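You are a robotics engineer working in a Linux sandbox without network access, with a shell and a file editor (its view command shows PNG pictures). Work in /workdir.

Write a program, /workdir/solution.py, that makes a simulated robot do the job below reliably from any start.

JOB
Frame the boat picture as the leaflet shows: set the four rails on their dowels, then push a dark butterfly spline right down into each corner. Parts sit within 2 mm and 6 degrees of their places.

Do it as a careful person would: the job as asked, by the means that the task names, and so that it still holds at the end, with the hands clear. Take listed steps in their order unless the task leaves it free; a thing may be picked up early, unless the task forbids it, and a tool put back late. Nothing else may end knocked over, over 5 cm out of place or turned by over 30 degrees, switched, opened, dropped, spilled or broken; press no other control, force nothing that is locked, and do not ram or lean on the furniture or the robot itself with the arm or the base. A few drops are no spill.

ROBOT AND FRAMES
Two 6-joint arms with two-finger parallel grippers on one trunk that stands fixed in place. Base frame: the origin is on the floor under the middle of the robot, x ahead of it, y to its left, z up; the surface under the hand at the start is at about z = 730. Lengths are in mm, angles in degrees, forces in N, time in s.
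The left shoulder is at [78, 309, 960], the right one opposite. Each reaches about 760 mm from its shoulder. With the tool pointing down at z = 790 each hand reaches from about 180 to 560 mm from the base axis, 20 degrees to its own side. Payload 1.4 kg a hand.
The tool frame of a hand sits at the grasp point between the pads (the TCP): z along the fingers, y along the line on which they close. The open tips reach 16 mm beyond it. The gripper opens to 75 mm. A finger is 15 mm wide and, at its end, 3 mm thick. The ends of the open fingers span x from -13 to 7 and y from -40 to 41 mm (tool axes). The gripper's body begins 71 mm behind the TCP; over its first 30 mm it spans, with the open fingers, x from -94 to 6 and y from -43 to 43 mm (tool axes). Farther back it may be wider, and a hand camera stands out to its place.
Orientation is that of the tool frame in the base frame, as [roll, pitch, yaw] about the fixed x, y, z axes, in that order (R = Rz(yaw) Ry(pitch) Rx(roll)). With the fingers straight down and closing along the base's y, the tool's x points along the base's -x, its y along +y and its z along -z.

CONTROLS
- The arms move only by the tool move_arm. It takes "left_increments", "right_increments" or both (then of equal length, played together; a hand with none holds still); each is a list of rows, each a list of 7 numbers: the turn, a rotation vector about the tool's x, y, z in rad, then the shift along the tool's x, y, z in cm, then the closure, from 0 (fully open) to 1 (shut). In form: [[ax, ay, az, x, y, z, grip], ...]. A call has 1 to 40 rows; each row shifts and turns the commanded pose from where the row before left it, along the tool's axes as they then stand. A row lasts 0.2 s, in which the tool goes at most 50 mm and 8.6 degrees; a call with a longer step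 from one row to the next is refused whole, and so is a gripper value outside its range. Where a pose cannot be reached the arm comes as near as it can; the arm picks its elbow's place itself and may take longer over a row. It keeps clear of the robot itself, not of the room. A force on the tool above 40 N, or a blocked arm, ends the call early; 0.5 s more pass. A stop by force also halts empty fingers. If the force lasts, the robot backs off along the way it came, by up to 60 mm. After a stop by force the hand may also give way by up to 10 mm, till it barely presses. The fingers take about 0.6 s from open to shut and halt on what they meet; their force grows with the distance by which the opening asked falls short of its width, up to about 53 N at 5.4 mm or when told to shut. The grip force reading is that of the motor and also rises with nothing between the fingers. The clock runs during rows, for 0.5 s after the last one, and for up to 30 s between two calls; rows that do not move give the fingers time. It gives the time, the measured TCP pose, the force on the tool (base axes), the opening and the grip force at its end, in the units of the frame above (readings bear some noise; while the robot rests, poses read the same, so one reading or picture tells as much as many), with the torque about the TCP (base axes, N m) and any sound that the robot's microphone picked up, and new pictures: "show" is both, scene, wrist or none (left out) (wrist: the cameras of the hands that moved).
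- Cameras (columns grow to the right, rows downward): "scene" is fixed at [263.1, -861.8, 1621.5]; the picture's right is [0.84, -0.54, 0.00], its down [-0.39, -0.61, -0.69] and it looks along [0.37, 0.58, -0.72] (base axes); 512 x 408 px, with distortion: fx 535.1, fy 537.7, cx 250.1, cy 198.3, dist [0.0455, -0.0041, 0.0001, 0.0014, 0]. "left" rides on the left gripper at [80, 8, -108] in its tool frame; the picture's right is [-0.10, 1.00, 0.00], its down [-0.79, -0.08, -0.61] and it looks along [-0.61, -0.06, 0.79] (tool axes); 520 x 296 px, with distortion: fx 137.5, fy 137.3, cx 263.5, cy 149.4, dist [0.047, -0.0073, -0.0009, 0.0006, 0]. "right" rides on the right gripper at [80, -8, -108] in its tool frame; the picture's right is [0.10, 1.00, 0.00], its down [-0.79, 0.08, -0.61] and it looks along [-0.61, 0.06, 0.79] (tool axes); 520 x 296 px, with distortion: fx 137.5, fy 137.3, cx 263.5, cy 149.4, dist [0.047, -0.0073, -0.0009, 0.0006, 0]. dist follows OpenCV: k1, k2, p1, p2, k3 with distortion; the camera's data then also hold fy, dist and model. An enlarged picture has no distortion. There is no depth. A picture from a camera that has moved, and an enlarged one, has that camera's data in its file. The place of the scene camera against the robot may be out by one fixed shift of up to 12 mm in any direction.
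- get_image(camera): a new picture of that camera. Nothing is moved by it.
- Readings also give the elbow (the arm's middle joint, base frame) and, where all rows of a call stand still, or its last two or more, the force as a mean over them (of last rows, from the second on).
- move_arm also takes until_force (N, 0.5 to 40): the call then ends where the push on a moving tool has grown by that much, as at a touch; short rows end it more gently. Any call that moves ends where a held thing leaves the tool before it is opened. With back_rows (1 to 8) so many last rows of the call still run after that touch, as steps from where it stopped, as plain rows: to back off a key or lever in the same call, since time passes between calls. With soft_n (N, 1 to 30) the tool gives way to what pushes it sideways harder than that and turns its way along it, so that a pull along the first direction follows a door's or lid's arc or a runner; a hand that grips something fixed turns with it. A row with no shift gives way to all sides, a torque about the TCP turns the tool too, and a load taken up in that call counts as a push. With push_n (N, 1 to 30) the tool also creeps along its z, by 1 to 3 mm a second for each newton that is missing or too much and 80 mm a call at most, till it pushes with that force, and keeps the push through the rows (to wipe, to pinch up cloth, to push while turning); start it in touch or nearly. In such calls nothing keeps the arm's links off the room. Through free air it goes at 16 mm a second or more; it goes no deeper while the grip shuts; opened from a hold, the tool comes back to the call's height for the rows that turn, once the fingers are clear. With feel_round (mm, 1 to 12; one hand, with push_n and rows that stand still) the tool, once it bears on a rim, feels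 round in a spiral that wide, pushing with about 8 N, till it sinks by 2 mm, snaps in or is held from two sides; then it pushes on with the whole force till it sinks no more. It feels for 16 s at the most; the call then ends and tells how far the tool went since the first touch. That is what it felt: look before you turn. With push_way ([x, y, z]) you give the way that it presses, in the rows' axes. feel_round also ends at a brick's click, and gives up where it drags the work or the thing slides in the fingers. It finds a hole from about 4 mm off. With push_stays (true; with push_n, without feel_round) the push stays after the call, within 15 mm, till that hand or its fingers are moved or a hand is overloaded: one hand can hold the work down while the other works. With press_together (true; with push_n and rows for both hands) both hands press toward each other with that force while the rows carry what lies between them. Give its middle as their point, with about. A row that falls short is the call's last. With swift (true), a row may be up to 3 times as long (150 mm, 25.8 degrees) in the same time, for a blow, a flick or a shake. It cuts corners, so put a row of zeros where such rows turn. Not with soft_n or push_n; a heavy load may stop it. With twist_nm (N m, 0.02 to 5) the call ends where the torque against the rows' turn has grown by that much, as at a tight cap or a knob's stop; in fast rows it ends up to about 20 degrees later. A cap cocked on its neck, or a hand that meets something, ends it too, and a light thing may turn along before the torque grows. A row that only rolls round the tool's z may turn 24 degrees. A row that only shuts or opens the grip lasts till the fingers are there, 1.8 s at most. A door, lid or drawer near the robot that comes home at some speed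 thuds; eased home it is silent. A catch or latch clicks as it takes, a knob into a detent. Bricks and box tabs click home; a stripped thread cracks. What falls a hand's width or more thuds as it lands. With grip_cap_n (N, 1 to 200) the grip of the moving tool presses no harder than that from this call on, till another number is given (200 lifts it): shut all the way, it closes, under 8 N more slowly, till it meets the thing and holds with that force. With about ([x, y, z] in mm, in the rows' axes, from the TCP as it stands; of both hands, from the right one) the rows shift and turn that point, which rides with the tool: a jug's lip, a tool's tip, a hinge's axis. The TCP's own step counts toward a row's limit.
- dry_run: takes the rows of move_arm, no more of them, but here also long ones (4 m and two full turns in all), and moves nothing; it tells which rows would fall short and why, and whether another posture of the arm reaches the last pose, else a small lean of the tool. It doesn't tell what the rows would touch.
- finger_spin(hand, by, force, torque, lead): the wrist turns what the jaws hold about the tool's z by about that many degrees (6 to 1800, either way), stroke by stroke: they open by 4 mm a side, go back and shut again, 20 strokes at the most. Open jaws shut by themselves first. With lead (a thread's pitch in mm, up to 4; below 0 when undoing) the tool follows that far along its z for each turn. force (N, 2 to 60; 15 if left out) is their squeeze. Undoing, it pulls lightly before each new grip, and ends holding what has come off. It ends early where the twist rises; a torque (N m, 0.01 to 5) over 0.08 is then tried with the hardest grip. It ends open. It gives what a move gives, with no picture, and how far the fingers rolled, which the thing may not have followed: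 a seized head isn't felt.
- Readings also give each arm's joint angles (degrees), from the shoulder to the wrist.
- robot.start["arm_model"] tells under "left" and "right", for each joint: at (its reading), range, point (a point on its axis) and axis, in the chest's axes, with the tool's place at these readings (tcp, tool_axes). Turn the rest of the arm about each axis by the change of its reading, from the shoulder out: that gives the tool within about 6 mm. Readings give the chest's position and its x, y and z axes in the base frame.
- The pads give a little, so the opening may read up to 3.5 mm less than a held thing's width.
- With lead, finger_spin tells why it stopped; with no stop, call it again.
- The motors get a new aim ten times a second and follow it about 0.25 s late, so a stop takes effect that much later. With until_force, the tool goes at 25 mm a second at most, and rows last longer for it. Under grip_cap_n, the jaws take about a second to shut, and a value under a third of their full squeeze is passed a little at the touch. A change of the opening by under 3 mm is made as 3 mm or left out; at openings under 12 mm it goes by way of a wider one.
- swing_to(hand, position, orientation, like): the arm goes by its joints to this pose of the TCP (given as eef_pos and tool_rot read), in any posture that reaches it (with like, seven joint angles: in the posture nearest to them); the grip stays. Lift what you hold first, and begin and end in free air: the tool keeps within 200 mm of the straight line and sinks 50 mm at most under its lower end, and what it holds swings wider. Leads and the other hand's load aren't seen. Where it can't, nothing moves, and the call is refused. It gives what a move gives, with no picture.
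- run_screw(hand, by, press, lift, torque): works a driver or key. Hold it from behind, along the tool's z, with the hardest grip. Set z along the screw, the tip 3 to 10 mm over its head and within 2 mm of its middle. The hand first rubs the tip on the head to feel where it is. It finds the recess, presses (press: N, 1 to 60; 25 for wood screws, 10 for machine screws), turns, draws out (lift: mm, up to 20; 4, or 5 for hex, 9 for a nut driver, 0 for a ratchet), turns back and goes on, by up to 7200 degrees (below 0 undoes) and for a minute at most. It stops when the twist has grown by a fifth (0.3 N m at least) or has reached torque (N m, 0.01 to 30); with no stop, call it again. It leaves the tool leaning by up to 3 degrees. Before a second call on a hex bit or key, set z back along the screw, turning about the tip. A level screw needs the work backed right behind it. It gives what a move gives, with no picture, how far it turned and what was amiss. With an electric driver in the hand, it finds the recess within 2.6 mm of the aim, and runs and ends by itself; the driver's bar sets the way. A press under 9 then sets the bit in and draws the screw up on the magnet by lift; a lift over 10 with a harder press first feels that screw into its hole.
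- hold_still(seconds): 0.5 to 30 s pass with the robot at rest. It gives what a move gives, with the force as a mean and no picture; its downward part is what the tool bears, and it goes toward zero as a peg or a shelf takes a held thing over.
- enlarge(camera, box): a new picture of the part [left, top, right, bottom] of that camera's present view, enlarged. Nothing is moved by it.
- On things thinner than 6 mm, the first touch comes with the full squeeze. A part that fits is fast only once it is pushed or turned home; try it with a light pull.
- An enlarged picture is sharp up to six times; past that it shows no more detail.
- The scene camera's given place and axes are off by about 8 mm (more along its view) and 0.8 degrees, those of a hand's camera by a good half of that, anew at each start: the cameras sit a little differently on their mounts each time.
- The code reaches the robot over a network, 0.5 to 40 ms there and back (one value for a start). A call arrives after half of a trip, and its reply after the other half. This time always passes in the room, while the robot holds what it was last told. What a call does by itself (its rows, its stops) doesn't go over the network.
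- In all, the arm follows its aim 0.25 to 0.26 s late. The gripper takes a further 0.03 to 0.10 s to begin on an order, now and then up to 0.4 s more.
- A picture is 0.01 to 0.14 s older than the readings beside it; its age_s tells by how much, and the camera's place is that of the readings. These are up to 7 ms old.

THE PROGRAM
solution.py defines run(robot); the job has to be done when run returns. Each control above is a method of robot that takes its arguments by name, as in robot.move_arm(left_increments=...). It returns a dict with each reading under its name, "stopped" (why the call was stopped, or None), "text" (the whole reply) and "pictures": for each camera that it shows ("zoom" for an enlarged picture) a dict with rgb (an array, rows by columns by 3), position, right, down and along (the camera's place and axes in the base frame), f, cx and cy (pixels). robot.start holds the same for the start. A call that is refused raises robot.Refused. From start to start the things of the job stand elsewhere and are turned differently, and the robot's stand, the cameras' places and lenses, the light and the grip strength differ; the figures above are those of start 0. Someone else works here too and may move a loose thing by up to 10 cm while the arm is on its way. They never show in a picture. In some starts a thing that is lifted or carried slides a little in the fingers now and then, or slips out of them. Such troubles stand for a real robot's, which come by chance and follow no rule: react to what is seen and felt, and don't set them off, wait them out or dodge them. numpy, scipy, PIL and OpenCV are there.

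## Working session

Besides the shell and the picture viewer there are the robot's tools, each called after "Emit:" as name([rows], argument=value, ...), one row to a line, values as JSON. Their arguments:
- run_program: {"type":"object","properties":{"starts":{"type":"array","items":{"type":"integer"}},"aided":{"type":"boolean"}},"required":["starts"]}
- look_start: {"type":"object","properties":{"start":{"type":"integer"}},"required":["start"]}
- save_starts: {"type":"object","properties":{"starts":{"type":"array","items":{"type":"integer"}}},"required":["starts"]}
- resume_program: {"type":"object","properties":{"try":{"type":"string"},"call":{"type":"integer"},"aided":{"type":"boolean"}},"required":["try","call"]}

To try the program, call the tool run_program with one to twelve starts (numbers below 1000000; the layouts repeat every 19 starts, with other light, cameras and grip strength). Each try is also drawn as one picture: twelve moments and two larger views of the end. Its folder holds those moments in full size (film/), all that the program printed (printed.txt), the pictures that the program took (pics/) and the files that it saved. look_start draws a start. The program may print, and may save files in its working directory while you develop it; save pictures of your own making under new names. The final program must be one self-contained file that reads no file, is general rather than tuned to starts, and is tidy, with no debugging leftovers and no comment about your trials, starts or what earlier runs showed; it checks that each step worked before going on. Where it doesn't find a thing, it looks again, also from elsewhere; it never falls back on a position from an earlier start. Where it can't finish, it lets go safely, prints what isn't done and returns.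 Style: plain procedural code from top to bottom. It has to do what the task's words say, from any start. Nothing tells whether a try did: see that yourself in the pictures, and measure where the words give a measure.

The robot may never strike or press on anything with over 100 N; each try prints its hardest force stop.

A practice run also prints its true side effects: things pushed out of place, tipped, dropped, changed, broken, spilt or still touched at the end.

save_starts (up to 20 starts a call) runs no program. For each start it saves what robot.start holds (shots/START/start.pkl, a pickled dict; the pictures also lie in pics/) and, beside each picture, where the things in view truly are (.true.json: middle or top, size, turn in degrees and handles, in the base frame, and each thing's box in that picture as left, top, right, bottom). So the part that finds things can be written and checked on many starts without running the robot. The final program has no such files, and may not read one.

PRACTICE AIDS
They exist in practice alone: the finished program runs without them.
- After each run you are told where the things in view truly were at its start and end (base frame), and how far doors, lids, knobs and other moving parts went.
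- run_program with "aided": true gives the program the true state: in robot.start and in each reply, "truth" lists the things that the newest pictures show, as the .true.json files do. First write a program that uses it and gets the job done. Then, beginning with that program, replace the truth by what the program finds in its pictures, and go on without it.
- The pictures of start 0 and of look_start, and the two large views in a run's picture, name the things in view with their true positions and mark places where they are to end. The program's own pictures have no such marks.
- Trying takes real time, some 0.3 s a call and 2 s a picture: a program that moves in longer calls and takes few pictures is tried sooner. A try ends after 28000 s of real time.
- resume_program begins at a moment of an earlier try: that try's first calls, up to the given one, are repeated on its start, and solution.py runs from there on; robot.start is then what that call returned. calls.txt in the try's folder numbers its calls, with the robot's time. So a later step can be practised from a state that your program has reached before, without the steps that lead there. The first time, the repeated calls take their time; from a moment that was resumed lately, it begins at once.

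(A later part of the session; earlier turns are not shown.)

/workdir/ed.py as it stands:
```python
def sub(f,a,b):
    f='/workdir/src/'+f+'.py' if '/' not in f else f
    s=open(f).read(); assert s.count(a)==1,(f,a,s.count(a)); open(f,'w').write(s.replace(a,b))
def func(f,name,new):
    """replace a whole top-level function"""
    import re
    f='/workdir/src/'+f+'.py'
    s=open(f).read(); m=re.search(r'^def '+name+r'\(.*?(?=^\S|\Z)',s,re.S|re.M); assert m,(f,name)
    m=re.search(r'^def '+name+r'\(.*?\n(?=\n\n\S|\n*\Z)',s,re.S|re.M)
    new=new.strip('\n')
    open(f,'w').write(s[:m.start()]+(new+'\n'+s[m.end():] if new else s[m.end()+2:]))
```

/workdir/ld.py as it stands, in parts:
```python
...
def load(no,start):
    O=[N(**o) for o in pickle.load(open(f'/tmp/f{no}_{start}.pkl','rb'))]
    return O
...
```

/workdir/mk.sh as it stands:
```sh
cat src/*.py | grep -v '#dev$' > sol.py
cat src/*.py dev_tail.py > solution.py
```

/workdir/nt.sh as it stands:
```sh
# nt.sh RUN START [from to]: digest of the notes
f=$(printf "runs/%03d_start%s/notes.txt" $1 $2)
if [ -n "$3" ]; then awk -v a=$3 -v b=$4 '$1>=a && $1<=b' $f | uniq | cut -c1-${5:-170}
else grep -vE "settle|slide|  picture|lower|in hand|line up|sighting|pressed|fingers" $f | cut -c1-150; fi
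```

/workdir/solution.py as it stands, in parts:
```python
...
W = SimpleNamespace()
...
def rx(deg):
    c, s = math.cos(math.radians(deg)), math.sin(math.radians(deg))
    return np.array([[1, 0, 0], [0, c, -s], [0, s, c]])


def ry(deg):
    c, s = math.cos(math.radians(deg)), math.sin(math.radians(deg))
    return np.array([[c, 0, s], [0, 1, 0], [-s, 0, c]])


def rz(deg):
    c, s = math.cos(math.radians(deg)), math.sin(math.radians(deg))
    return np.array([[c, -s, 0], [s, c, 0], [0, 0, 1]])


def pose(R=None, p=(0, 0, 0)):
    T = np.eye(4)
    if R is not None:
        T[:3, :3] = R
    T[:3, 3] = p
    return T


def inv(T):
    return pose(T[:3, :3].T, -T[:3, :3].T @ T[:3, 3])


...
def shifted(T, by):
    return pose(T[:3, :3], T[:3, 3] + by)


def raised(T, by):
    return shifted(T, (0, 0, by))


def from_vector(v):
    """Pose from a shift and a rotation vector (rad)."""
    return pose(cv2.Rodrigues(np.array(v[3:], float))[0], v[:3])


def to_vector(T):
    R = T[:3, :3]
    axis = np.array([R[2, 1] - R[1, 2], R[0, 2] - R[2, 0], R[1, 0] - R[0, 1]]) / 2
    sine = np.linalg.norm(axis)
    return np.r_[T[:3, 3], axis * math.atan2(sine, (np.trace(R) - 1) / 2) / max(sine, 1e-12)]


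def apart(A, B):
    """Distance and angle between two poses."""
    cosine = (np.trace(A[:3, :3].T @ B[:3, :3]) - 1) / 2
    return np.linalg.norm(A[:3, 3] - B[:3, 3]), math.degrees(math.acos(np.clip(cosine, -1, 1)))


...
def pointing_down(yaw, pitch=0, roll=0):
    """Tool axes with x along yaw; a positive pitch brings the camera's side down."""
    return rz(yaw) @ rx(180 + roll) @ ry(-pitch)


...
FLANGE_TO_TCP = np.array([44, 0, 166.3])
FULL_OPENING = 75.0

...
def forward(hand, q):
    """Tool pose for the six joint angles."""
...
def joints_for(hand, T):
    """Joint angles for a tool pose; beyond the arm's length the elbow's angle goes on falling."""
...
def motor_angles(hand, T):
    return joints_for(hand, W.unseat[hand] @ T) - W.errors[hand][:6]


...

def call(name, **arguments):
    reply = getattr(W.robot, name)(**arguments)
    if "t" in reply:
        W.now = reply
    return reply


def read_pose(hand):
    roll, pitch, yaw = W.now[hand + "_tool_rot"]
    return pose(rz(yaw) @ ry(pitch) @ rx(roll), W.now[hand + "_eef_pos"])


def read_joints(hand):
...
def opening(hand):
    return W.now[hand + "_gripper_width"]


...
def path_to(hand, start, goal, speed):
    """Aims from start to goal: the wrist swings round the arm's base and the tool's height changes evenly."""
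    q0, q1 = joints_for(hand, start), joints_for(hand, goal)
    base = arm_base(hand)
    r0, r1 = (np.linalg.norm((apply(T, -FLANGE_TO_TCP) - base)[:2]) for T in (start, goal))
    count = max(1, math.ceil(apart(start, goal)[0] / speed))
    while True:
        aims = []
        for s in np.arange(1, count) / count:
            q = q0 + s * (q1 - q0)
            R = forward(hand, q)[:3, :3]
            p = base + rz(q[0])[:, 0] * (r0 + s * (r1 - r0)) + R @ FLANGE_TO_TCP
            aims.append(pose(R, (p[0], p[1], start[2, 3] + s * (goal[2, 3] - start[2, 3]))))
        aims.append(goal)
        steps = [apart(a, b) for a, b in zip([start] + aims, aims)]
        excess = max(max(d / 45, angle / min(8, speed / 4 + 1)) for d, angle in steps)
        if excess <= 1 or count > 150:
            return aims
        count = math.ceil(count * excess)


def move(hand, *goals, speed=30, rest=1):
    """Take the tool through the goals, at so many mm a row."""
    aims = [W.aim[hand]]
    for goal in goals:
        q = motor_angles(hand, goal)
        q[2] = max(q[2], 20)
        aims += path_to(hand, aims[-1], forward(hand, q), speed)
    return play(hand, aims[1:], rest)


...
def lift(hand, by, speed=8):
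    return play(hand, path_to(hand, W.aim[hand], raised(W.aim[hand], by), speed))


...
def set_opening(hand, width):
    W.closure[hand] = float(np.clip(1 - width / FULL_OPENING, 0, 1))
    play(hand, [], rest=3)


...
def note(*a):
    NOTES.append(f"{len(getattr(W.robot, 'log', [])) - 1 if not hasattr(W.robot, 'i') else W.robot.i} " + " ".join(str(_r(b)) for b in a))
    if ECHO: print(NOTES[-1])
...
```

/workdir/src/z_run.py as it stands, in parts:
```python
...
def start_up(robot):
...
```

```bash
cd /workdir; cat > q7.py <<'E'
import pickle,sys,glob,re
import numpy as np
import solution as S
np.set_printoptions(precision=1,suppress=True,linewidth=200)
d='runs/012_start%s'%sys.argv[1]
L=pickle.load(open(d+'/log.pkl','rb'))
hand=sys.argv[2]; a0,a1=map(int,sys.argv[3:5])
S.W.chest=np.array(L[0][2]['chest position'])
def rp(a):
    r,p,y=a[hand+'_tool_rot'];return S.pose(S.rz(y)@S.ry(p)@S.rx(r),a[hand+'_eef_pos'])
aim=rp(L[0][2])
for i,(n,k,a) in enumerate(L):
    rows=k.get(hand+'_increments')
    if not rows: continue
    m=re.search(r'out of reach.*?row (\d+)',a['text'])
    aims=[aim]
    for r in rows: aims.append(aims[-1]@S.from_vector([10*x for x in r[3:6]]+list(r[:3])))
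    aim=aims[int(m.group(1))] if m else aims[-1]
    if a['stopped']: aim=rp(a)
    if a0<=i<=a1:
        print(i,len(rows),m and m.group(1),'read-aim',(rp(a)-aim)[:3,3],round(S.apart(rp(a),aim)[1],1),'q(aim)',S.joints_for(hand,aim),'read',np.array(a[hand+'_joint angles']), 'dt',round(a['t']-L[i-1][2].get('t',0),2))
        if m: print('     prev row: read-aim',(rp(a)-aims[int(m.group(1))-1])[:3,3])
E
python q7.py 3 left 182 196; python q7.py 3 left 222 232;  python q7.py 0 right 284 314; python - <<'E'
import pickle
L=pickle.load(open('/workdir/runs/012_start3/log.pkl','rb'))
print(L[186][2]['text']); print(L[186][2].keys()); print(L[0][2]['arm_model'])
E
```

```text
182 2 None read-aim [-0.5  0.5  1.2] 0.6 q(aim) [-38.5  71.1  37.9  71.6  -1.    1.9] read [38.3 70.7  0.  38.5 71.4 90.6 -1.6] dt 0.9
183 4 None read-aim [-1.   0.3  1.9] 0.3 q(aim) [-38.4  72.2  39.3  69.2  -0.8   1.7] read [38.4 71.7  0.  39.9 69.1 90.6 -1.6] dt 1.3
184 2 None read-aim [-0.7  0.9  1.1] 0.2 q(aim) [-38.4  72.7  38.7  69.4  -0.7   1.5] read [38.3 72.2  0.  39.5 69.2 90.5 -1.5] dt 1.0
185 3 None read-aim [-0.2  1.   1.1] 0.2 q(aim) [-38.4  72.7  38.7  69.4  -0.7   1.5] read [38.2 72.5  0.  39.  69.5 90.5 -1.5] dt 1.3
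186 3 3 read-aim [0.1 0.4 1.4] 1.5 q(aim) [-38.4  86.3  11.2  83.3  -0.7   1.5] read [38.2 83.1  0.  17.2 79.1 90.4 -1.5] dt 1.2
     prev row: read-aim [ 4.8 -3.4  1.4]
187 2 None read-aim [-1.3  1.3  1.2] 1.4 q(aim) [-38.4  86.6  10.6  83.6  -0.7   1.5] read [38.3 83.1  0.  17.1 79.2 90.4 -1.5] dt 0.9
188 3 None read-aim [-4.6  3.5  0.5] 0.5 q(aim) [-38.4  86.6  10.6  83.6  -0.7   1.5] read [38.3 83.5  0.  16.7 80.3 90.5 -1.5] dt 1.4
189 7 3 read-aim [-4.8  4.7 -7.4] 0.5 q(aim) [-38.4  84.8   9.6  86.4  -0.7   1.5] read [38.3 83.   0.  14.7 82.6 90.4 -1.5] dt 1.1
     prev row: read-aim [-4.8  4.7 -0.4]
190 19 None read-aim [0. 0. 0.] 0.0 q(aim) [-39.6  71.7  41.4  70.1  -2.1   5.1] read [39.6 71.8  0.  41.3 70.1 92.  -5. ] dt 1.7
192 13 None read-aim [-2.  -3.8 -9.9] 2.1 q(aim) [-59.8  28.1  73.2  79.2 -14.4  45.7] read [ 59.7  29.2   0.   73.6  78.1 103.1 -44.1] dt 3.2
194 22 None read-aim [-1.6 -0.5 -8.6] 0.7 q(aim) [-36.   24.8  89.   75.3  17.9 -64.1] read [36.2 25.4  0.  90.3 73.9 72.1 64.6] dt 307.6
196 3 None read-aim [-1.6 -0.4 -8.6] 0.7 q(aim) [-36.   24.8  89.   75.3  17.9 -64.1] read [36.2 25.4  0.  90.3 73.9 72.1 64.6] dt 310.2
222 3 None read-aim [-2.8 -1.7 -6.2] 1.9 q(aim) [-51.6  69.4  43.2  67.5  -1.3   3. ] read [51.5 70.3  0.  42.9 67.3 90.2 -1.6] dt 1.4
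223 2 None read-aim [-7.3  2.  -6.1] 2.5 q(aim) [-51.1  75.1  31.7  73.3  -1.3   3.5] read [51.1 76.   0.  31.6 74.1 90.3 -1.9] dt 1.1
224 1 None read-aim [-2.1 -2.5 -6. ] 1.8 q(aim) [-51.   80.4  21.   78.7  -1.3   3.6] read [50.9 81.5  0.  20.2 78.4 90.5 -2. ] dt 0.7
225 1 None read-aim [  7.6 -14.5  -1.7] 4.0 q(aim) [-51.1  73.9  34.2  72.   -1.3   3.5] read [51.1 74.6  0.  32.7 69.3 90.5 -2.1] dt 0.8
226 4 2 read-aim [ 0.1 -5.1 -6.6] 2.3 q(aim) [-51.1  84.7  12.4  83.   -1.3   3.5] read [51.1 82.9  0.  17.2 78.4 90.6 -2.1] dt 0.9
     prev row: read-aim [ 3.7 -9.5 -6.6]
227 3 None read-aim [-3.2 -0.1 -6.5] 1.6 q(aim) [-51.1  84.7  12.4  83.   -1.3   3.5] read [51.  83.5  0.  16.3 80.2 90.6 -2.2] dt 1.4
228 7 5 read-aim [ -4.4   2.1 -15.2] 1.6 q(aim) [-51.1  81.9  10.2  87.9  -1.3   3.5] read [51.  81.2  0.  14.9 83.6 90.6 -2.3] dt 1.5
     prev row: read-aim [-4.4  2.1 -8.2]
229 17 None read-aim [ -7.2   4.8 -17.5] 2.1 q(aim) [-62.7  43.   76.3  67.7 -19.2  71.8] read [ 62.8  43.6   0.   79.2  65.2 108.  -69.9] dt 4.0
231 26 None read-aim [ -4.8   4.2 -17.2] 0.5 q(aim) [-35.8  28.4  85.2  75.1  18.1 -65.3] read [35.8 28.   0.  90.  71.  72.  65.6] dt 365.8
286 40 8 read-aim [27.5 -8.1 14.9] 9.6 q(aim) [ -2.7  88.9  20.3  96.   20.8 -66.2] read [ -2.   82.3   0.   29.4  86.7 115.4 -73.2] dt 390.2
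     prev row: read-aim [10.1 -8.5 14.9]
290 3 None read-aim [24.2 -8.3 14.1] 9.0 q(aim) [ -0.9  93.9  12.8 100.8  26.  -63. ] read [ -0.3  83.6   0.   30.   87.  121.1 -69.4] dt 391.7
291 40 21 read-aim [ 33.4 -19.4  14.5] 8.8 q(aim) [  -0.1   39.   116.3   25.9   22.2 -115.4] read [  -0.9   40.5    0.   113.4   20.6  118.5 -116.8] dt 4.7
     prev row: read-aim [ 29.7 -18.8  14.6]
292 10 1 read-aim [ 36.8 -21.7  13.5] 9.0 q(aim) [   0.3   37.4  119.3   23.4   22.1 -117.6] read [  -0.7   40.3    0.   113.8   20.2  118.5 -116.9] dt 0.8
     prev row: read-aim [ 32.5 -18.1  14.3]
293 3 None read-aim [ 33.1 -15.8   8.1] 6.9 q(aim) [   0.3   37.4  119.3   23.4   22.1 -117.6] read [  -0.5   40.3    0.   114.2   20.7  116.3 -117. ] dt 1.1
294 7 5 read-aim [ 18.6  -2.5 -10.8] 2.6 q(aim) [  -0.9   32.9  116.4   30.3   22.1 -119. ] read [  -0.9   37.3    0.   112.4   28.6  112.8 -117.3] dt 1.5
     prev row: read-aim [20.3 -4.  -4.1]
295 29 1 read-aim [15.  31.5 -0.2] 7.0 q(aim) [  -4.2   36.2  118.5   20.6   28.8 -124.4] read [  -1.    37.5    0.   111.9   28.7  112.8 -117.2] dt 0.8
     prev row: read-aim [ 21.   -3.3 -10.6]
298 12 2 read-aim [10.5 38.3 -1.7] 11.2 q(aim) [  -6.6   35.2  117.6   22.1   26.1 -134.2] read [  -1.    37.7    0.   111.7   28.7  112.8 -117.2] dt 402.2
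     prev row: read-aim [15.5 32.  -0.5]
301 20 2 read-aim [ 6.2 40.5 -7.4] 18.2 q(aim) [  -8.    33.3  118.5   21.6   25.  -143.5] read [  -0.9   37.6    0.   111.7   28.8  112.8 -117.3] dt 403.8
     prev row: read-aim [10.4 38.4 -1.6]
303 14 10 read-aim [ 45.1 109.6 -34.6] 11.8 q(aim) [-21.4 -13.4 157.   40.2  14.7 -92.1] read [ 13.5   2.8   0.  152.1  31.4  97.3 -47.1] dt 407.0
     prev row: read-aim [ 15.  106.8 -28.6]
305 14 None read-aim [ 67.2  77.2 -10.4] 12.3 q(aim) [-2.9 63.9 74.4 80.3  0.3  1.8] read [ 3.4 73.1  0.  52.4 84.9 78.7 13.4] dt 410.5
307 14 None read-aim [80.4 66.5 -3.5] 11.8 q(aim) [ 22.8  20.6 140.9  13.5  -1.2 -26.5] read [ 29.8  35.1   0.  116.5  21.1  96.4 -10.3] dt 414.0
309 11 None read-aim [0. 0. 0.] 0.0 q(aim) [ 25.2  38.2 110.5  28.6  -6.2 -36.2] read [ 25.2  38.2   0.  110.5  28.6  83.8 -36.1] dt 415.9
311 18 None read-aim [ -9.3 -11.    5.9] 2.7 q(aim) [-4.2 61.6 24.4 79.3  9.9 33.7] read [ -5.5  52.6   0.   40.4  70.8 100.3  34.6] dt 4.2
313 12 None read-aim [-9.4 -4.2 -0.8] 3.9 q(aim) [ -2.9  33.6  70.9  73.4   7.6 -22.8] read [ -3.4  30.6   0.   75.8  70.5  98.8 -19.8] dt 424.1
t: 292.8
left_eef_pos: [448.1, -3.1, 766.6]
left_tool_rot: [179.6, 0.6, 140.2]
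left_contact_force: [-0.5, 0.7, 1.3]
left_wrist_torque: [0.0, 0.19, 0.0]
left_gripper_width: 5.5
left_finger_force: 50.5
left_joint angles: [38.2, 83.1, 0.0, 17.2, 79.1, 90.4, -1.5]
left_elbow: [282.1, 124.9, 992.1]
left hand out of reach, approached as far as the arm can: row 3 (row 3: the arm can't take that pose from this posture; short by 6.0 mm and 0.0 degrees)
right_eef_pos: [299.0, -473.7, 928.1]
right_tool_rot: [-178.8, -0.2, 158.9]
right_contact_force: [0.8, 0.3, 0.5]
right_wrist_torque: [0.02, -0.03, -0.07]
right_gripper_width: 34.0
right_finger_force: 0.0
right_joint angles: [-33.5, 15.4, 0.0, 99.0, 65.5, 91.2, -12.3]
right_elbow: [135.0, -350.0, 1214.9]
left joints allow a turn about the tool's z of: [20.0, -20.0]
chest position: [0.0, -0.1, 959.8]
chest axes: [[1.0, 0.0, 0.0], [0.0, 1.0, 0.0], [0.0, 0.0, 1.0]]
dict_keys(['stopped', 'text', 't', 'left_eef_pos', 'left_tool_rot', 'left_contact_force', 'left_wrist_torque', 'left_gripper_width', 'left_finger_force', 'left_joint angles', 'left_elbow', 'left hand out of reach, approached as far as the arm can', 'right_eef_pos', 'right_tool_rot', 'right_contact_force', 'right_wrist_torque', 'right_gripper_width', 'right_finger_force', 'right_joint angles', 'right_elbow', "left joints allow a turn about the tool's z of", 'chest position', 'chest axes', 'pictures'])
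{'left': {'at': [-49.36, 23.8, 0.0, 81.94, 73.82, 90.43, -48.74], 'range': [[-148.0, 173.0], [-88.0, 118.0], [0.0, 0.0], [2.0, 175.0], [-88.0, 88.0], [2.0, 178.0], [-118.0, 118.0]], 'point': [[60.0, 300.0, -40.9], [73.0, 315.2, 0.0], [73.0, 315.2, 0.0], [142.4, 396.0, 241.5], [306.6, 587.3, 232.8], [332.7, 617.7, 159.1], [306.9, 588.1, 123.5]], 'axis': [[0.0, 0.0, -1.0], [-0.7589, 0.6512, 0.0], [0.0, 0.0, 0.0], [-0.7589, 0.6512, 0.0], [-0.7589, 0.6512, 0.0], [0.6512, 0.7589, 0.0077], [0.0006, -0.0107, 0.9999]], 'slides': [False, False, False, False, False, False, False], 'tcp': [262.9, 589.1, -7.4], 'tool_axes': [[-0.9999, -0.0109, 0.0005], [-0.0108, 0.9999, 0.0107], [-0.0006, 0.0107, -0.9999]]}, 'right': {'at': [-20.67, 6.2, 0.0, 104.55, 69.69, 90.29, -20.05], 'range': [[-148.0, 173.0], [-88.0, 118.0], [0.0, 0.0], [2.0, 175.0], [-88.0, 88.0], [2.0, 178.0], [-118.0, 118.0]], 'point': [[60.0, -300.0, -40.9], [78.7, -307.0, 0.0], [78.7, -307.0, 0.0], [105.4, -317.1, 262.5], [339.6, -405.5, 231.8], [376.1, -419.3, 157.5], [338.8, -405.4, 122.5]], 'axis': [[0.0, 0.0, 1.0], [0.353, 0.9356, 0.0], [0.0, 0.0, 0.0], [0.353, 0.9356, 0.0], [0.353, 0.9356, 0.0], [-0.9356, 0.353, 0.0076], [-0.0089, -0.002, -1.0]], 'slides': [False, False, False, False, False, False, False], 'tcp': [293.6, -405.2, -8.1], 'tool_axes': [[-0.9999, 0.0109, 0.0088], [0.0109, 0.9999, -0.0021], [-0.0089, -0.002, -1.0]]}}
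```

```bash
cd /workdir; cat > e5.py <<'E'
from ed import *
func('b_arm','play','''
def play(hand, aims, rest=1):
    """Command the aims row by row. False if the robot stopped early or fell short."""
    rows, at = [], W.aim[hand]
    for aim in aims:
        v = to_vector(inv(at) @ aim)
        rows.append([*map(float, v[3:]), *map(float, v[:3] / 10), W.closure[hand]])
        at = aim
    rows += [[0.0] * 6 + [W.closure[hand]]] * rest
    for first in range(0, len(rows), 40):
        reply = call("move_arm", **{hand + "_increments": rows[first:first + 40]})
        if reply is None or reply["stopped"] or "out of reach" in reply["text"]:
            note("HALTED", reply and (reply["stopped"] or [l for l in reply["text"].split("\\n") if "out of" in l]))  #dev
            take_bearings(hand)
            return False
    W.aim[hand] = at
    return True


def take_bearings(hand):
    """After a halt the commanded pose isn't known, so command the present pose outright."""
    call("hold_still", seconds=0.5)
    W.aim[hand] = read_pose(hand)
    call("swing_to", hand=hand, position=W.now[hand + "_eef_pos"], orientation=W.now[hand + "_tool_rot"],
         like=W.now[hand + "_joint angles"])


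def attainable(hand, aim):
    """An aim or, where a joint would pass its end, one near it and at its height that the arm can take."""
    for _ in range(6):
        q = joints_for(hand, aim)
        allowed = np.clip(q, *JOINT_ENDS)
        if abs(allowed - q).max() < 0.05:
            break
        nearer = forward(hand, allowed)
        aim = raised(nearer, (aim - nearer)[2, 3])
    return aim
''')
func('b_arm','call','''
def call(name, **arguments):
    """One of the robot's controls; None if it is refused."""
    try:
        reply = getattr(W.robot, name)(**arguments)
    except W.robot.Refused as refusal:
        print(f"{name} was refused: {refusal}")
        return None
    if "t" in reply:
        W.now = reply
    return reply
''')
sub('b_arm','FULL_OPENING = 75.0','JOINT_ENDS = np.array([(-140, -85, 20, -87, -80, -116.5), (140, 115, 160, 87, 80, 116.5)])\nFULL_OPENING = 75.0')
sub('b_arm','''    q0, q1 = joints_for(hand, start), joints_for(hand, goal)
''','''    goal = attainable(hand, goal)
    q0, q1 = joints_for(hand, start), joints_for(hand, goal)
''')
sub('b_arm','aims.append(pose(R, (p[0], p[1], start[2, 3] + s * (goal[2, 3] - start[2, 3]))))','aims.append(attainable(hand, pose(R, (p[0], p[1], start[2, 3] + s * (goal[2, 3] - start[2, 3])))))')
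sub('b_arm','''        q = motor_angles(hand, goal)
        q[2] = max(q[2], 20)
        aims += path_to(hand, aims[-1], forward(hand, q), speed)
''','''        q = motor_angles(hand, goal)
        q[2] = max(q[2], JOINT_ENDS[0, 2])
        aims += path_to(hand, aims[-1], forward(hand, q), speed)
''')
E
python e5.py; cp src/z_run.py /tmp/z_run.bak; sh mk.sh; cp solution.py /tmp/sol_main.py; cat >> solution.py <<'E'

def _run(robot):
    start_up(robot)
    h='right'
    def rep(tag):
        note(tag,(read_pose(h)-W.aim[h])[:3,3],to_vector(inv(W.aim[h])@read_pose(h))[3:]*57.3,W.now[h+'_contact_force'],W.now['t'],opening(h))
    def tour():
        for x,y in ((330,-450),(480,-300),(330,-50),(300,-300)):
            move(h,pose(pointing_down(180),(x,y,860)),rest=2); rep('at')
    tour()
    set_opening(h,10)
    move(h,pose(pointing_down(180),(290,-120,790)),rest=2); rep('at')
    ok=move(h,pose(pointing_down(180),(290,-120,705)),speed=3); rep(('down',ok)); note(W.now['text'])
    lift(h,90); tour()
    ok=play(h,[shifted(W.aim[h],(30*i,0,0)) for i in range(1,20)]); rep(('out',ok)); note(W.now['text'])
    tour()
    ok=play(h,[W.aim[h]@pose(rz(8*i)) for i in range(1,25)]); rep(('roll',ok))
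    tour()
E
```

```text
(no output)
```

Emit:
run_program(starts=[0])

```text
start 0: the program ran to its end; ended at 71 s after 28 calls; force stops 1, the hardest at 47 N; side effects: none; picture: runs/013_start0/film.png
truly, at the start (base frame, mm): boat picture middle [614.0, -62.0, 744.0], turned -165.0 degrees; long rail middle [628.0, 230.0, 746.0], turned -90.0 degrees; short rail middle [553.0, 220.0, 746.0], turned -87.0 degrees; butterfly spline middle [478.0, 250.0, 751.0], turned -80.0 degrees; butterfly spline middle [366.0, 134.0, 742.0], turned 4.0 degrees; long rail middle [614.0, -413.0, 746.0], turned 98.0 degrees; short rail middle [541.0, -347.0, 746.0], turned 82.0 degrees; butterfly spline middle [455.0, -240.0, 751.0], turned 49.0 degrees; butterfly spline middle [458.0, -346.0, 751.0], turned -131.0 degrees; left rail board middle [548.0, 230.0, 734.0], turned -90.0 degrees; right rail board middle [534.0, -356.0, 734.0], turned -101.0 degrees
truly, at the end (base frame, mm): boat picture middle [614.0, -62.0, 744.0], turned -165.0 degrees; long rail middle [628.0, 230.0, 746.0], turned -90.0 degrees; short rail middle [553.0, 220.0, 746.0], turned -87.0 degrees; butterfly spline middle [478.0, 250.0, 751.0], turned -80.0 degrees; butterfly spline middle [366.0, 134.0, 742.0], turned 4.0 degrees; long rail middle [614.0, -413.0, 746.0], turned 98.0 degrees; short rail middle [541.0, -347.0, 746.0], turned 82.0 degrees; butterfly spline middle [455.0, -240.0, 751.0], turned 49.0 degrees; butterfly spline middle [458.0, -346.0, 751.0], turned -131.0 degrees; right rail board middle [534.0, -356.0, 734.0], turned -101.0 degrees; left rail board middle [548.0, 230.0, 734.0], turned -90.0 degrees
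calls 29 cpu 0 t 70.7
```

```bash
cd /workdir; cat runs/013_start0/notes.txt | cut -c1-200; cat runs/013_start0/printed.txt; cat runs/013_start0/calls.txt | cut -c1-150
```

```text
1 at [-2.1, 0.2, 2.7] [0.1, 0.1, 0.5] [-0.1, -0.2, 1.8] 3.4 75.0
2 at [0.5, -1.2, 0.6] [-0.1, -0.6, -0.7] [-8.2, 0.3, 0.2] 5.9 75.0
3 at [-2.7, -0.5, -0.8] [0.0, 0.7, -0.7] [3.9, 3.4, 0.1] 8.8 75.0
4 at [0.1, -0.4, -1.2] [-0.0, 0.4, 0.5] [4.6, -0.6, -1.2] 11.5 75.0
6 at [-3.6, -2.1, 0.0] [0.0, 0.3, -0.7] [0.9, 0.5, 0.8] 15.4 9.4
7 STOPPED stopped in row 24 (right hand): the force on the tool passed its limit at 47 N (the readings are from after the stop); the commanded pose is now the measured one
7 HALTED stopped in row 24 (right hand): the force on the tool passed its limit at 47 N (the readings are from after the stop); the commanded pose is now the measured one
9 ['down', False] [0.5, -0.1, 0.5] [-0.0, 0.2, 0.1] [-2.3, -1.5, 1.1] 23.0 9.4
9 t: 23.0
left_eef_pos: [279.6, 428.8, 998.5]
left_tool_rot: [179.8, -0.6, -179.5]
left_contact_force: [-0.7, -0.7, 0.6]
left_wrist_torque: [0.01, 0.01, 0.03]
left_gripper_width: 75.0
left_finger_force: 0.1
left_joint angles: [-25.9, 5.1, 0.0, 95.1, 80.2, 90.4, -25.4]
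left_elbow: [99.0, 319.1, 1223.0]
right_eef_pos: [287.1, -121.0, 747.6]
right_tool_rot: [179.7, -2.0, -179.6]
right_contact_force: [-2.3, -1.5, 1.1]
right_wrist_torque: [0.02, -0.01, 0.0]
right_gripper_width: 9.4
right_finger_force: 0.0
right_joint angles: [32.8, 34.1, 0.0, 119.3, 28.1, 88.7, 32.5]
right_elbow: [201.1, -209.1, 1179.0]
chest position: [0.2, 0.1, 959.8]
chest axes: [[1.0, 0.0, 0.0], [0.0, 1.0, 0.0], [0.0, 0.0, 1.0]]
stops so far: 1, the hardest at 47 N
11 at [1.7, -0.2, -0.6] [0.0, -0.4, 0.6] [-4.0, 2.8, 0.3] 29.5 9.4
12 at [1.0, 1.6, 1.1] [-0.3, -0.4, -0.5] [-8.8, -0.4, -0.3] 32.0 9.4
13 at [0.2, -0.4, -2.5] [0.1, 0.8, -0.6] [4.2, 3.8, -0.6] 35.0 9.4
14 at [-0.5, 0.0, 0.1] [-0.0, 0.6, 0.6] [4.9, -0.4, -0.8] 37.7 9.4
15 HALTED ['right hand out of reach, approached as far as the arm can: row 8 (row 8: joint 4 at its end (1 is at the shoulder); short by 9.0 mm and 0.0 degrees)']
17 ['out', False] [-1.6, 0.3, -1.6] [-0.0, 0.5, 0.0] [-2.4, 0.4, -1.6] 41.8 9.4
17 t: 41.8
left_eef_pos: [279.6, 428.8, 998.5]
left_tool_rot: [179.8, -0.6, -179.5]
left_contact_force: [-0.5, 0.3, -0.7]
left_wrist_torque: [0.02, 0.0, 0.03]
left_gripper_width: 75.0
left_finger_force: 0.0
left_joint angles: [-25.9, 5.1, 0.0, 95.1, 80.2, 90.4, -25.4]
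left_elbow: [99.0, 319.1, 1223.0]
right_eef_pos: [530.5, -300.7, 856.8]
right_tool_rot: [180.0, -0.6, 179.5]
right_contact_force: [-2.4, 0.4, -1.6]
right_wrist_torque: [0.0, 0.01, -0.02]
right_gripper_width: 9.4
right_finger_force: 0.1
right_joint angles: [-0.1, 71.3, 0.0, 20.6, 88.7, 90.0, 0.4]
right_elbow: [330.1, -300.1, 1045.2]
chest position: [0.2, 0.1, 959.8]
chest axes: [[1.0, 0.0, 0.0], [0.0, 1.0, 0.0], [0.0, 0.0, 1.0]]
stops so far: 1, the hardest at 47 N
18 at [0.0, -1.3, -1.0] [-0.0, 0.7, 0.6] [4.6, -1.7, -0.4] 44.5 9.4
19 at [2.6, -0.6, 1.4] [-0.0, -0.6, -0.6] [-8.9, 0.1, -0.5] 47.0 9.4
20 at [-2.3, -2.4, -1.2] [0.0, 0.6, -0.6] [5.7, 4.1, -0.7] 50.0 9.4
21 at [-2.5, -0.6, 0.5] [-0.0, 0.4, 0.5] [4.2, -0.6, -0.6] 52.7 9.4
22 HALTED ['right hand out of reach, approached as far as the arm can: row 17 (row 17: joint 6 at its end (1 is at the shoulder); short by 2.0 mm and 8.0 degrees)']
24 ['roll', False] [0.0, -0.2, -0.1] [-0.0, -0.1, 0.0] [-1.5, -1.4, -0.9] 58.4 9.4
25 at [0.2, -0.7, 1.0] [0.3, -0.1, 0.8] [-3.6, 2.4, -0.2] 62.5 9.4
26 at [0.8, 1.4, 0.7] [-0.0, -0.4, -0.6] [-8.1, -0.2, -0.5] 65.0 9.4
27 at [-2.6, 1.0, -1.6] [0.2, 0.8, -0.6] [4.0, 3.3, -1.1] 68.0 9.4
28 at [-0.8, 0.2, 0.0] [0.1, 0.6, 0.5] [4.9, -0.3, -0.1] 70.7 9.4
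calls 29 cpu 0 t 70.7
1 3.4 s move_arm
2 5.9 s move_arm
3 8.8 s move_arm
4 11.5 s move_arm
5 13.1 s move_arm
6 15.4 s move_arm
7 21.3 s move_arm
8 22.3 s hold_still
9 23.0 s swing_to
10 26.1 s move_arm
11 29.5 s move_arm
12 32.0 s move_arm
13 35.0 s move_arm
14 37.7 s move_arm
15 40.0 s move_arm
16 41.0 s hold_still
17 41.8 s swing_to
18 44.5 s move_arm
19 47.0 s move_arm
20 50.0 s move_arm
21 52.7 s move_arm
22 56.6 s move_arm
23 57.6 s hold_still
24 58.4 s swing_to
25 62.5 s move_arm
26 65.0 s move_arm
27 68.0 s move_arm
28 70.7 s move_arm
```

```bash
cd /workdir; sh nt.sh 12 0 | awk '$1>420' | cut -c1-130 | head -120
```

```text
431   refit long [1.0, 277, [320.0, -473.0, 737.4], [-1.8, -0.4, 0.1, 0.5, -0.6, 0.2]]
431 pick right long [320.0, -473.0, 737.4] 0.0 44.0 [-2.4, -0.0, -12.7, 0.0, 0.0, -0.0]
435   refit long [0.98, 328, [319.3, -475.5, 736.1], [2.6, -0.3, -1.4, 0.6, -0.5, -0.4]]
440   shut 27.0 28.0 [-0.0, -0.3, 0.3] [-2.3, 2.7, 1.9]
443 put in long 1
494 inspect long 1 0.99 334 [0.33, 0.31, 0.37] [-0.3, -0.0, 0.3, 0.1, -0.0, 0.0] 26.41
498   refit short [1.0, 244, [557.9, 218.8, 745.3], [2.0, -2.2, 1.2, -0.9, -1.0, 0.2]]
498 pick left short [557.9, 218.8, 745.3] 0.0 44.0 [-2.4, -0.0, -12.7, 0.0, 0.0, -0.0]
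502   refit short [0.98, 250, [558.2, 219.9, 745.0], [1.1, -0.3, -0.4, 0.1, 0.0, 0.2]]
507   shut 27.0 28.0 [0.7, -0.5, 0.9] [-0.7, -0.3, 1.1]
510 put in short 0
536 put in short 0
565 put in short 0
596 inspect short 0 0.98 235 [0.04, -0.03, 0.07] [0.0, 0.0, 0.0, -0.0, 0.1, 0.0] 17.5
600   refit short [0.99, 225, [455.6, -348.2, 744.7], [3.2, -0.2, 1.0, -2.5, -1.3, 0.2]]
600 pick right short [455.6, -348.2, 744.7] 9.0 44.0 [42.6, -0.0, -12.7, 0.0, 0.0, -0.0]
604   refit short [1.0, 224, [456.1, -350.0, 744.3], [1.7, 0.8, -0.4, 0.2, -0.3, -0.1]]
610   shut 27.0 28.0 [1.3, 0.1, 0.3] [-5.3, 1.7, 2.6]
617 set down [300.0, -475.0, 737.0] 0.02
628   refit short [0.08, 18, [538.1, -345.5, 743.7], [-3.2, -6.6, -1.8, 0.9, 0.4, -0.3]]
631   refit short [0.08, 17, [550.1, -356.9, 743.2], [6.3, 6.9, -2.6, -0.1, -3.4, -0.2]]
636   refit short [0.99, 299, [298.0, -474.0, 737.5], [1.1, -0.8, 0.2, 1.3, -1.0, -0.2]]
636 pick right short [298.0, -474.0, 737.5] 0.0 44.0 [2.7, 0.0, -12.7, -0.0, -0.8, -0.0]
640   refit short [0.95, 251, [299.8, -472.6, 736.8], [-2.3, 0.7, -0.6, -0.4, 0.5, -0.1]]
645   shut 26.9 28.0 [0.9, -0.0, 1.1] [-3.7, 1.6, 2.0]
648 put in short 1
672 inspect short 1 0.98 245 [0.31, -0.3, -0.19] [-0.3, -0.0, -0.2, 0.2, -0.1, -0.0] 27.37
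675   refit spline [0.98, 237, [339.0, 475.6, 743.1], [-0.1, 0.4, 1.2, 0.5, 0.4, 0.1]]
675 pick left spline [339.0, 475.6, 743.1] 0.0 38.0 [-0.0, -2.5, -16.0, -0.0, -0.0, -90.0]
678   refit spline [0.97, 210, [339.6, 475.5, 742.5], [0.5, -0.4, -0.6, 0.6, 0.0, 0.0]]
684   shut 21.0 22.0 [-0.7, 0.8, 0.2] [3.5, 0.7, 3.2]
686 put in spline 2
704 inspect spline 2 0.86 147 [0.18, 0.37, 0.52] [-0.1, 0.1, 0.4, 0.1, 0.4, -0.2] 27.95
722 inspect spline 2 0.78 128 [1.06, -0.7, 0.37] [-0.4, 0.1, -0.2, 0.1, 3.1, -1.0] 19.96
724   refit spline [1.0, 132, [482.4, 247.5, 750.6], [2.0, -1.8, 3.6, 0.1, -0.0, 99.3]]
724 pick left spline [482.4, 247.5, 750.6] 0.0 38.0 [0.0, -2.5, -16.0, -0.0, -0.0, -90.0]
727   refit spline [1.0, 246, [483.7, 248.9, 750.1], [1.1, -1.5, -0.5, 0.2, 0.1, 0.0]]
734   shut 20.9 22.0 [0.6, -0.7, -1.2] [-2.4, 0.8, -0.4]
739 set down [340.0, 475.0, 742.1] 0.43
750   refit spline [0.95, 206, [339.1, 477.7, 742.8], [0.5, 3.0, 0.7, -0.1, -4.2, 0.0]]
750 pick left spline [339.1, 477.7, 742.8] 0.0 38.0 [0.0, 2.5, -16.0, 0.0, -0.0, 90.0]
753   refit spline [0.91, 197, [338.0, 477.8, 742.1], [-0.9, 0.7, -0.7, 0.5, 0.2, 0.4]]
759   shut 21.0 22.0 [-0.5, -0.1, 0.5] [2.9, 2.4, 4.6]
761 set down [340.0, 475.0, 742.1] 0.53
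771   refit spline [0.94, 202, [339.6, 476.7, 743.3], [-0.4, -1.5, 0.9, -0.1, 3.7, 0.4]]
771 pick left spline [339.6, 476.7, 743.3] 0.0 38.0 [-0.0, -2.5, -16.0, 0.0, 0.0, -90.0]
774   refit spline [0.89, 190, [338.9, 477.5, 742.2], [0.2, -1.1, -1.1, -0.5, -0.2, -0.2]]
780   shut 21.0 22.0 [-0.0, -0.7, -0.6] [2.0, 1.7, 1.9]
782 set down [340.0, 475.0, 742.1] 0.49
792   refit spline [0.98, 211, [338.1, 475.9, 743.3], [0.4, 1.2, 1.5, 1.0, -3.8, 0.2]]
792 pick left spline [338.1, 475.9, 743.3] 0.0 38.0 [0.0, 2.5, -16.0, -0.0, 0.0, 90.0]
795   refit spline [0.9, 194, [337.2, 476.4, 742.2], [-0.5, 0.9, -1.2, 0.4, 0.3, 0.2]]
801   shut 21.0 22.0 [0.3, -0.3, 0.0] [-3.6, -1.6, 1.1]
803 set down [340.0, 475.0, 742.1] 0.55
814   refit spline [0.95, 203, [459.9, -249.2, 750.9], [2.9, -2.6, 3.9, -0.1, 0.3, 48.7]]
814 pick right spline [459.9, -249.2, 750.9] 0.0 38.0 [-0.0, -2.5, -16.0, -0.0, -0.0, -90.0]
817   refit spline [0.9, 223, [461.2, -248.9, 750.7], [1.1, -0.7, -0.2, -0.1, 0.2, -0.0]]
824   shut 21.0 22.0 [-0.3, 0.7, 0.1] [4.4, 0.0, 3.6]
826 put in spline 1
844 inspect spline 1 0.9 151 [0.43, -0.13, -0.06] [0.4, -0.1, -0.1, -0.8, 0.2, 0.1] 25.03
849 inspect spline 1 0.92 131 [0.71, -0.01, 0.33] [0.5, -0.0, 0.2, -0.2, -1.0, -0.2] 19.87
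864 inspect spline 1 0.84 154 [0.52, 2.2, 2.55] [0.3, 0.2, 2.4, -0.2, -1.0, -0.1] 14.32
870 inspect spline 1 0.9 165 [0.24, 0.9, 1.36] [0.2, -0.3, 1.1, 0.5, 1.3, 0.2] 11.82
872   refit spline [1.0, 214, [431.3, -346.5, 750.7], [-1.4, -5.3, 3.7, 1.0, 0.5, 83.3]]
872 pick right spline [431.3, -346.5, 750.7] 0.0 38.0 [0.0, -2.5, -16.0, -0.0, -0.0, -90.0]
875   refit spline [0.92, 209, [433.8, -347.1, 751.2], [-0.3, -2.5, 0.5, -0.1, 0.6, -0.1]]
882   shut 21.0 22.0 [-1.0, -0.3, -1.1] [2.0, -0.2, -0.3]
887 set down [340.0, -475.0, 742.1] 0.69
898   refit spline None
900   refit spline None
902 tow left 0 11.95 [4.5, 59.0, 0.0] [-96.0, 0.0, 4.5] 0 ((385.3629352110467-68.397623933528j), -0.7930194393852786, 7.6180767234
912   shut 27.0 28 [0.3, 0.6, -0.5] [0.3, -0.4, 0.9]
926   refit spline [0.97, 207, [340.9, -472.3, 742.8], [0.1, 2.1, 1.2, -1.2, 1.4, -179.9]]
926 pick right spline [340.9, -472.3, 742.8] 1.5 38.0 [0.0, -3.3, -16.4, -4.7, -4.7, -89.9]
929   refit spline [0.98, 189, [341.8, -471.9, 741.8], [-0.6, -0.9, -1.0, 0.3, -0.1, 0.2]]
934   shut 20.9 22.0 [1.9, 1.2, 0.0] [-4.1, 1.6, 2.1]
936 put in spline 0
953 put in spline 0
994 inspect spline 0 0.73 124 [0.35, 0.09, 0.14] [0.1, -0.2, 0.1, 0.1, -0.1, -0.8] 30.48
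1012 inspect spline 0 0.74 129 [0.42, 0.16, 0.26] [-0.0, -0.3, 0.2, -0.1, -0.3, -0.8] 31.08
1015   refit spline [0.97, 237, [338.9, 474.7, 742.9], [0.3, 0.2, 0.7, -0.5, -0.4, 0.1]]
1015 pick left spline [338.9, 474.7, 742.9] 3.0 38.0 [0.0, -1.6, -15.5, 4.7, 4.7, -89.9]
1018   refit spline [0.82, 177, [337.9, 476.7, 742.1], [-0.2, -2.3, -0.8, -0.5, -0.2, 0.3]]
1024   shut 21.0 22.0 [0.8, 0.6, -0.2] [-3.6, -1.8, 1.5]
1026 put in spline 3
1032 put in spline 3
1038 put in spline 3
1044 put in spline 3
1050 put in spline 3
1060 put in spline 3
1085 inspect spline 3 0.83 143 [1.51, -0.04, 1.7] [0.4, -0.2, 0.8, -1.5, -5.0, -0.7] 22.25
1100 inspect spline 3 0.68 126 [0.81, 0.5, 0.86] [-0.1, -0.6, 0.7, -0.8, 1.0, -0.0] 19.78
```

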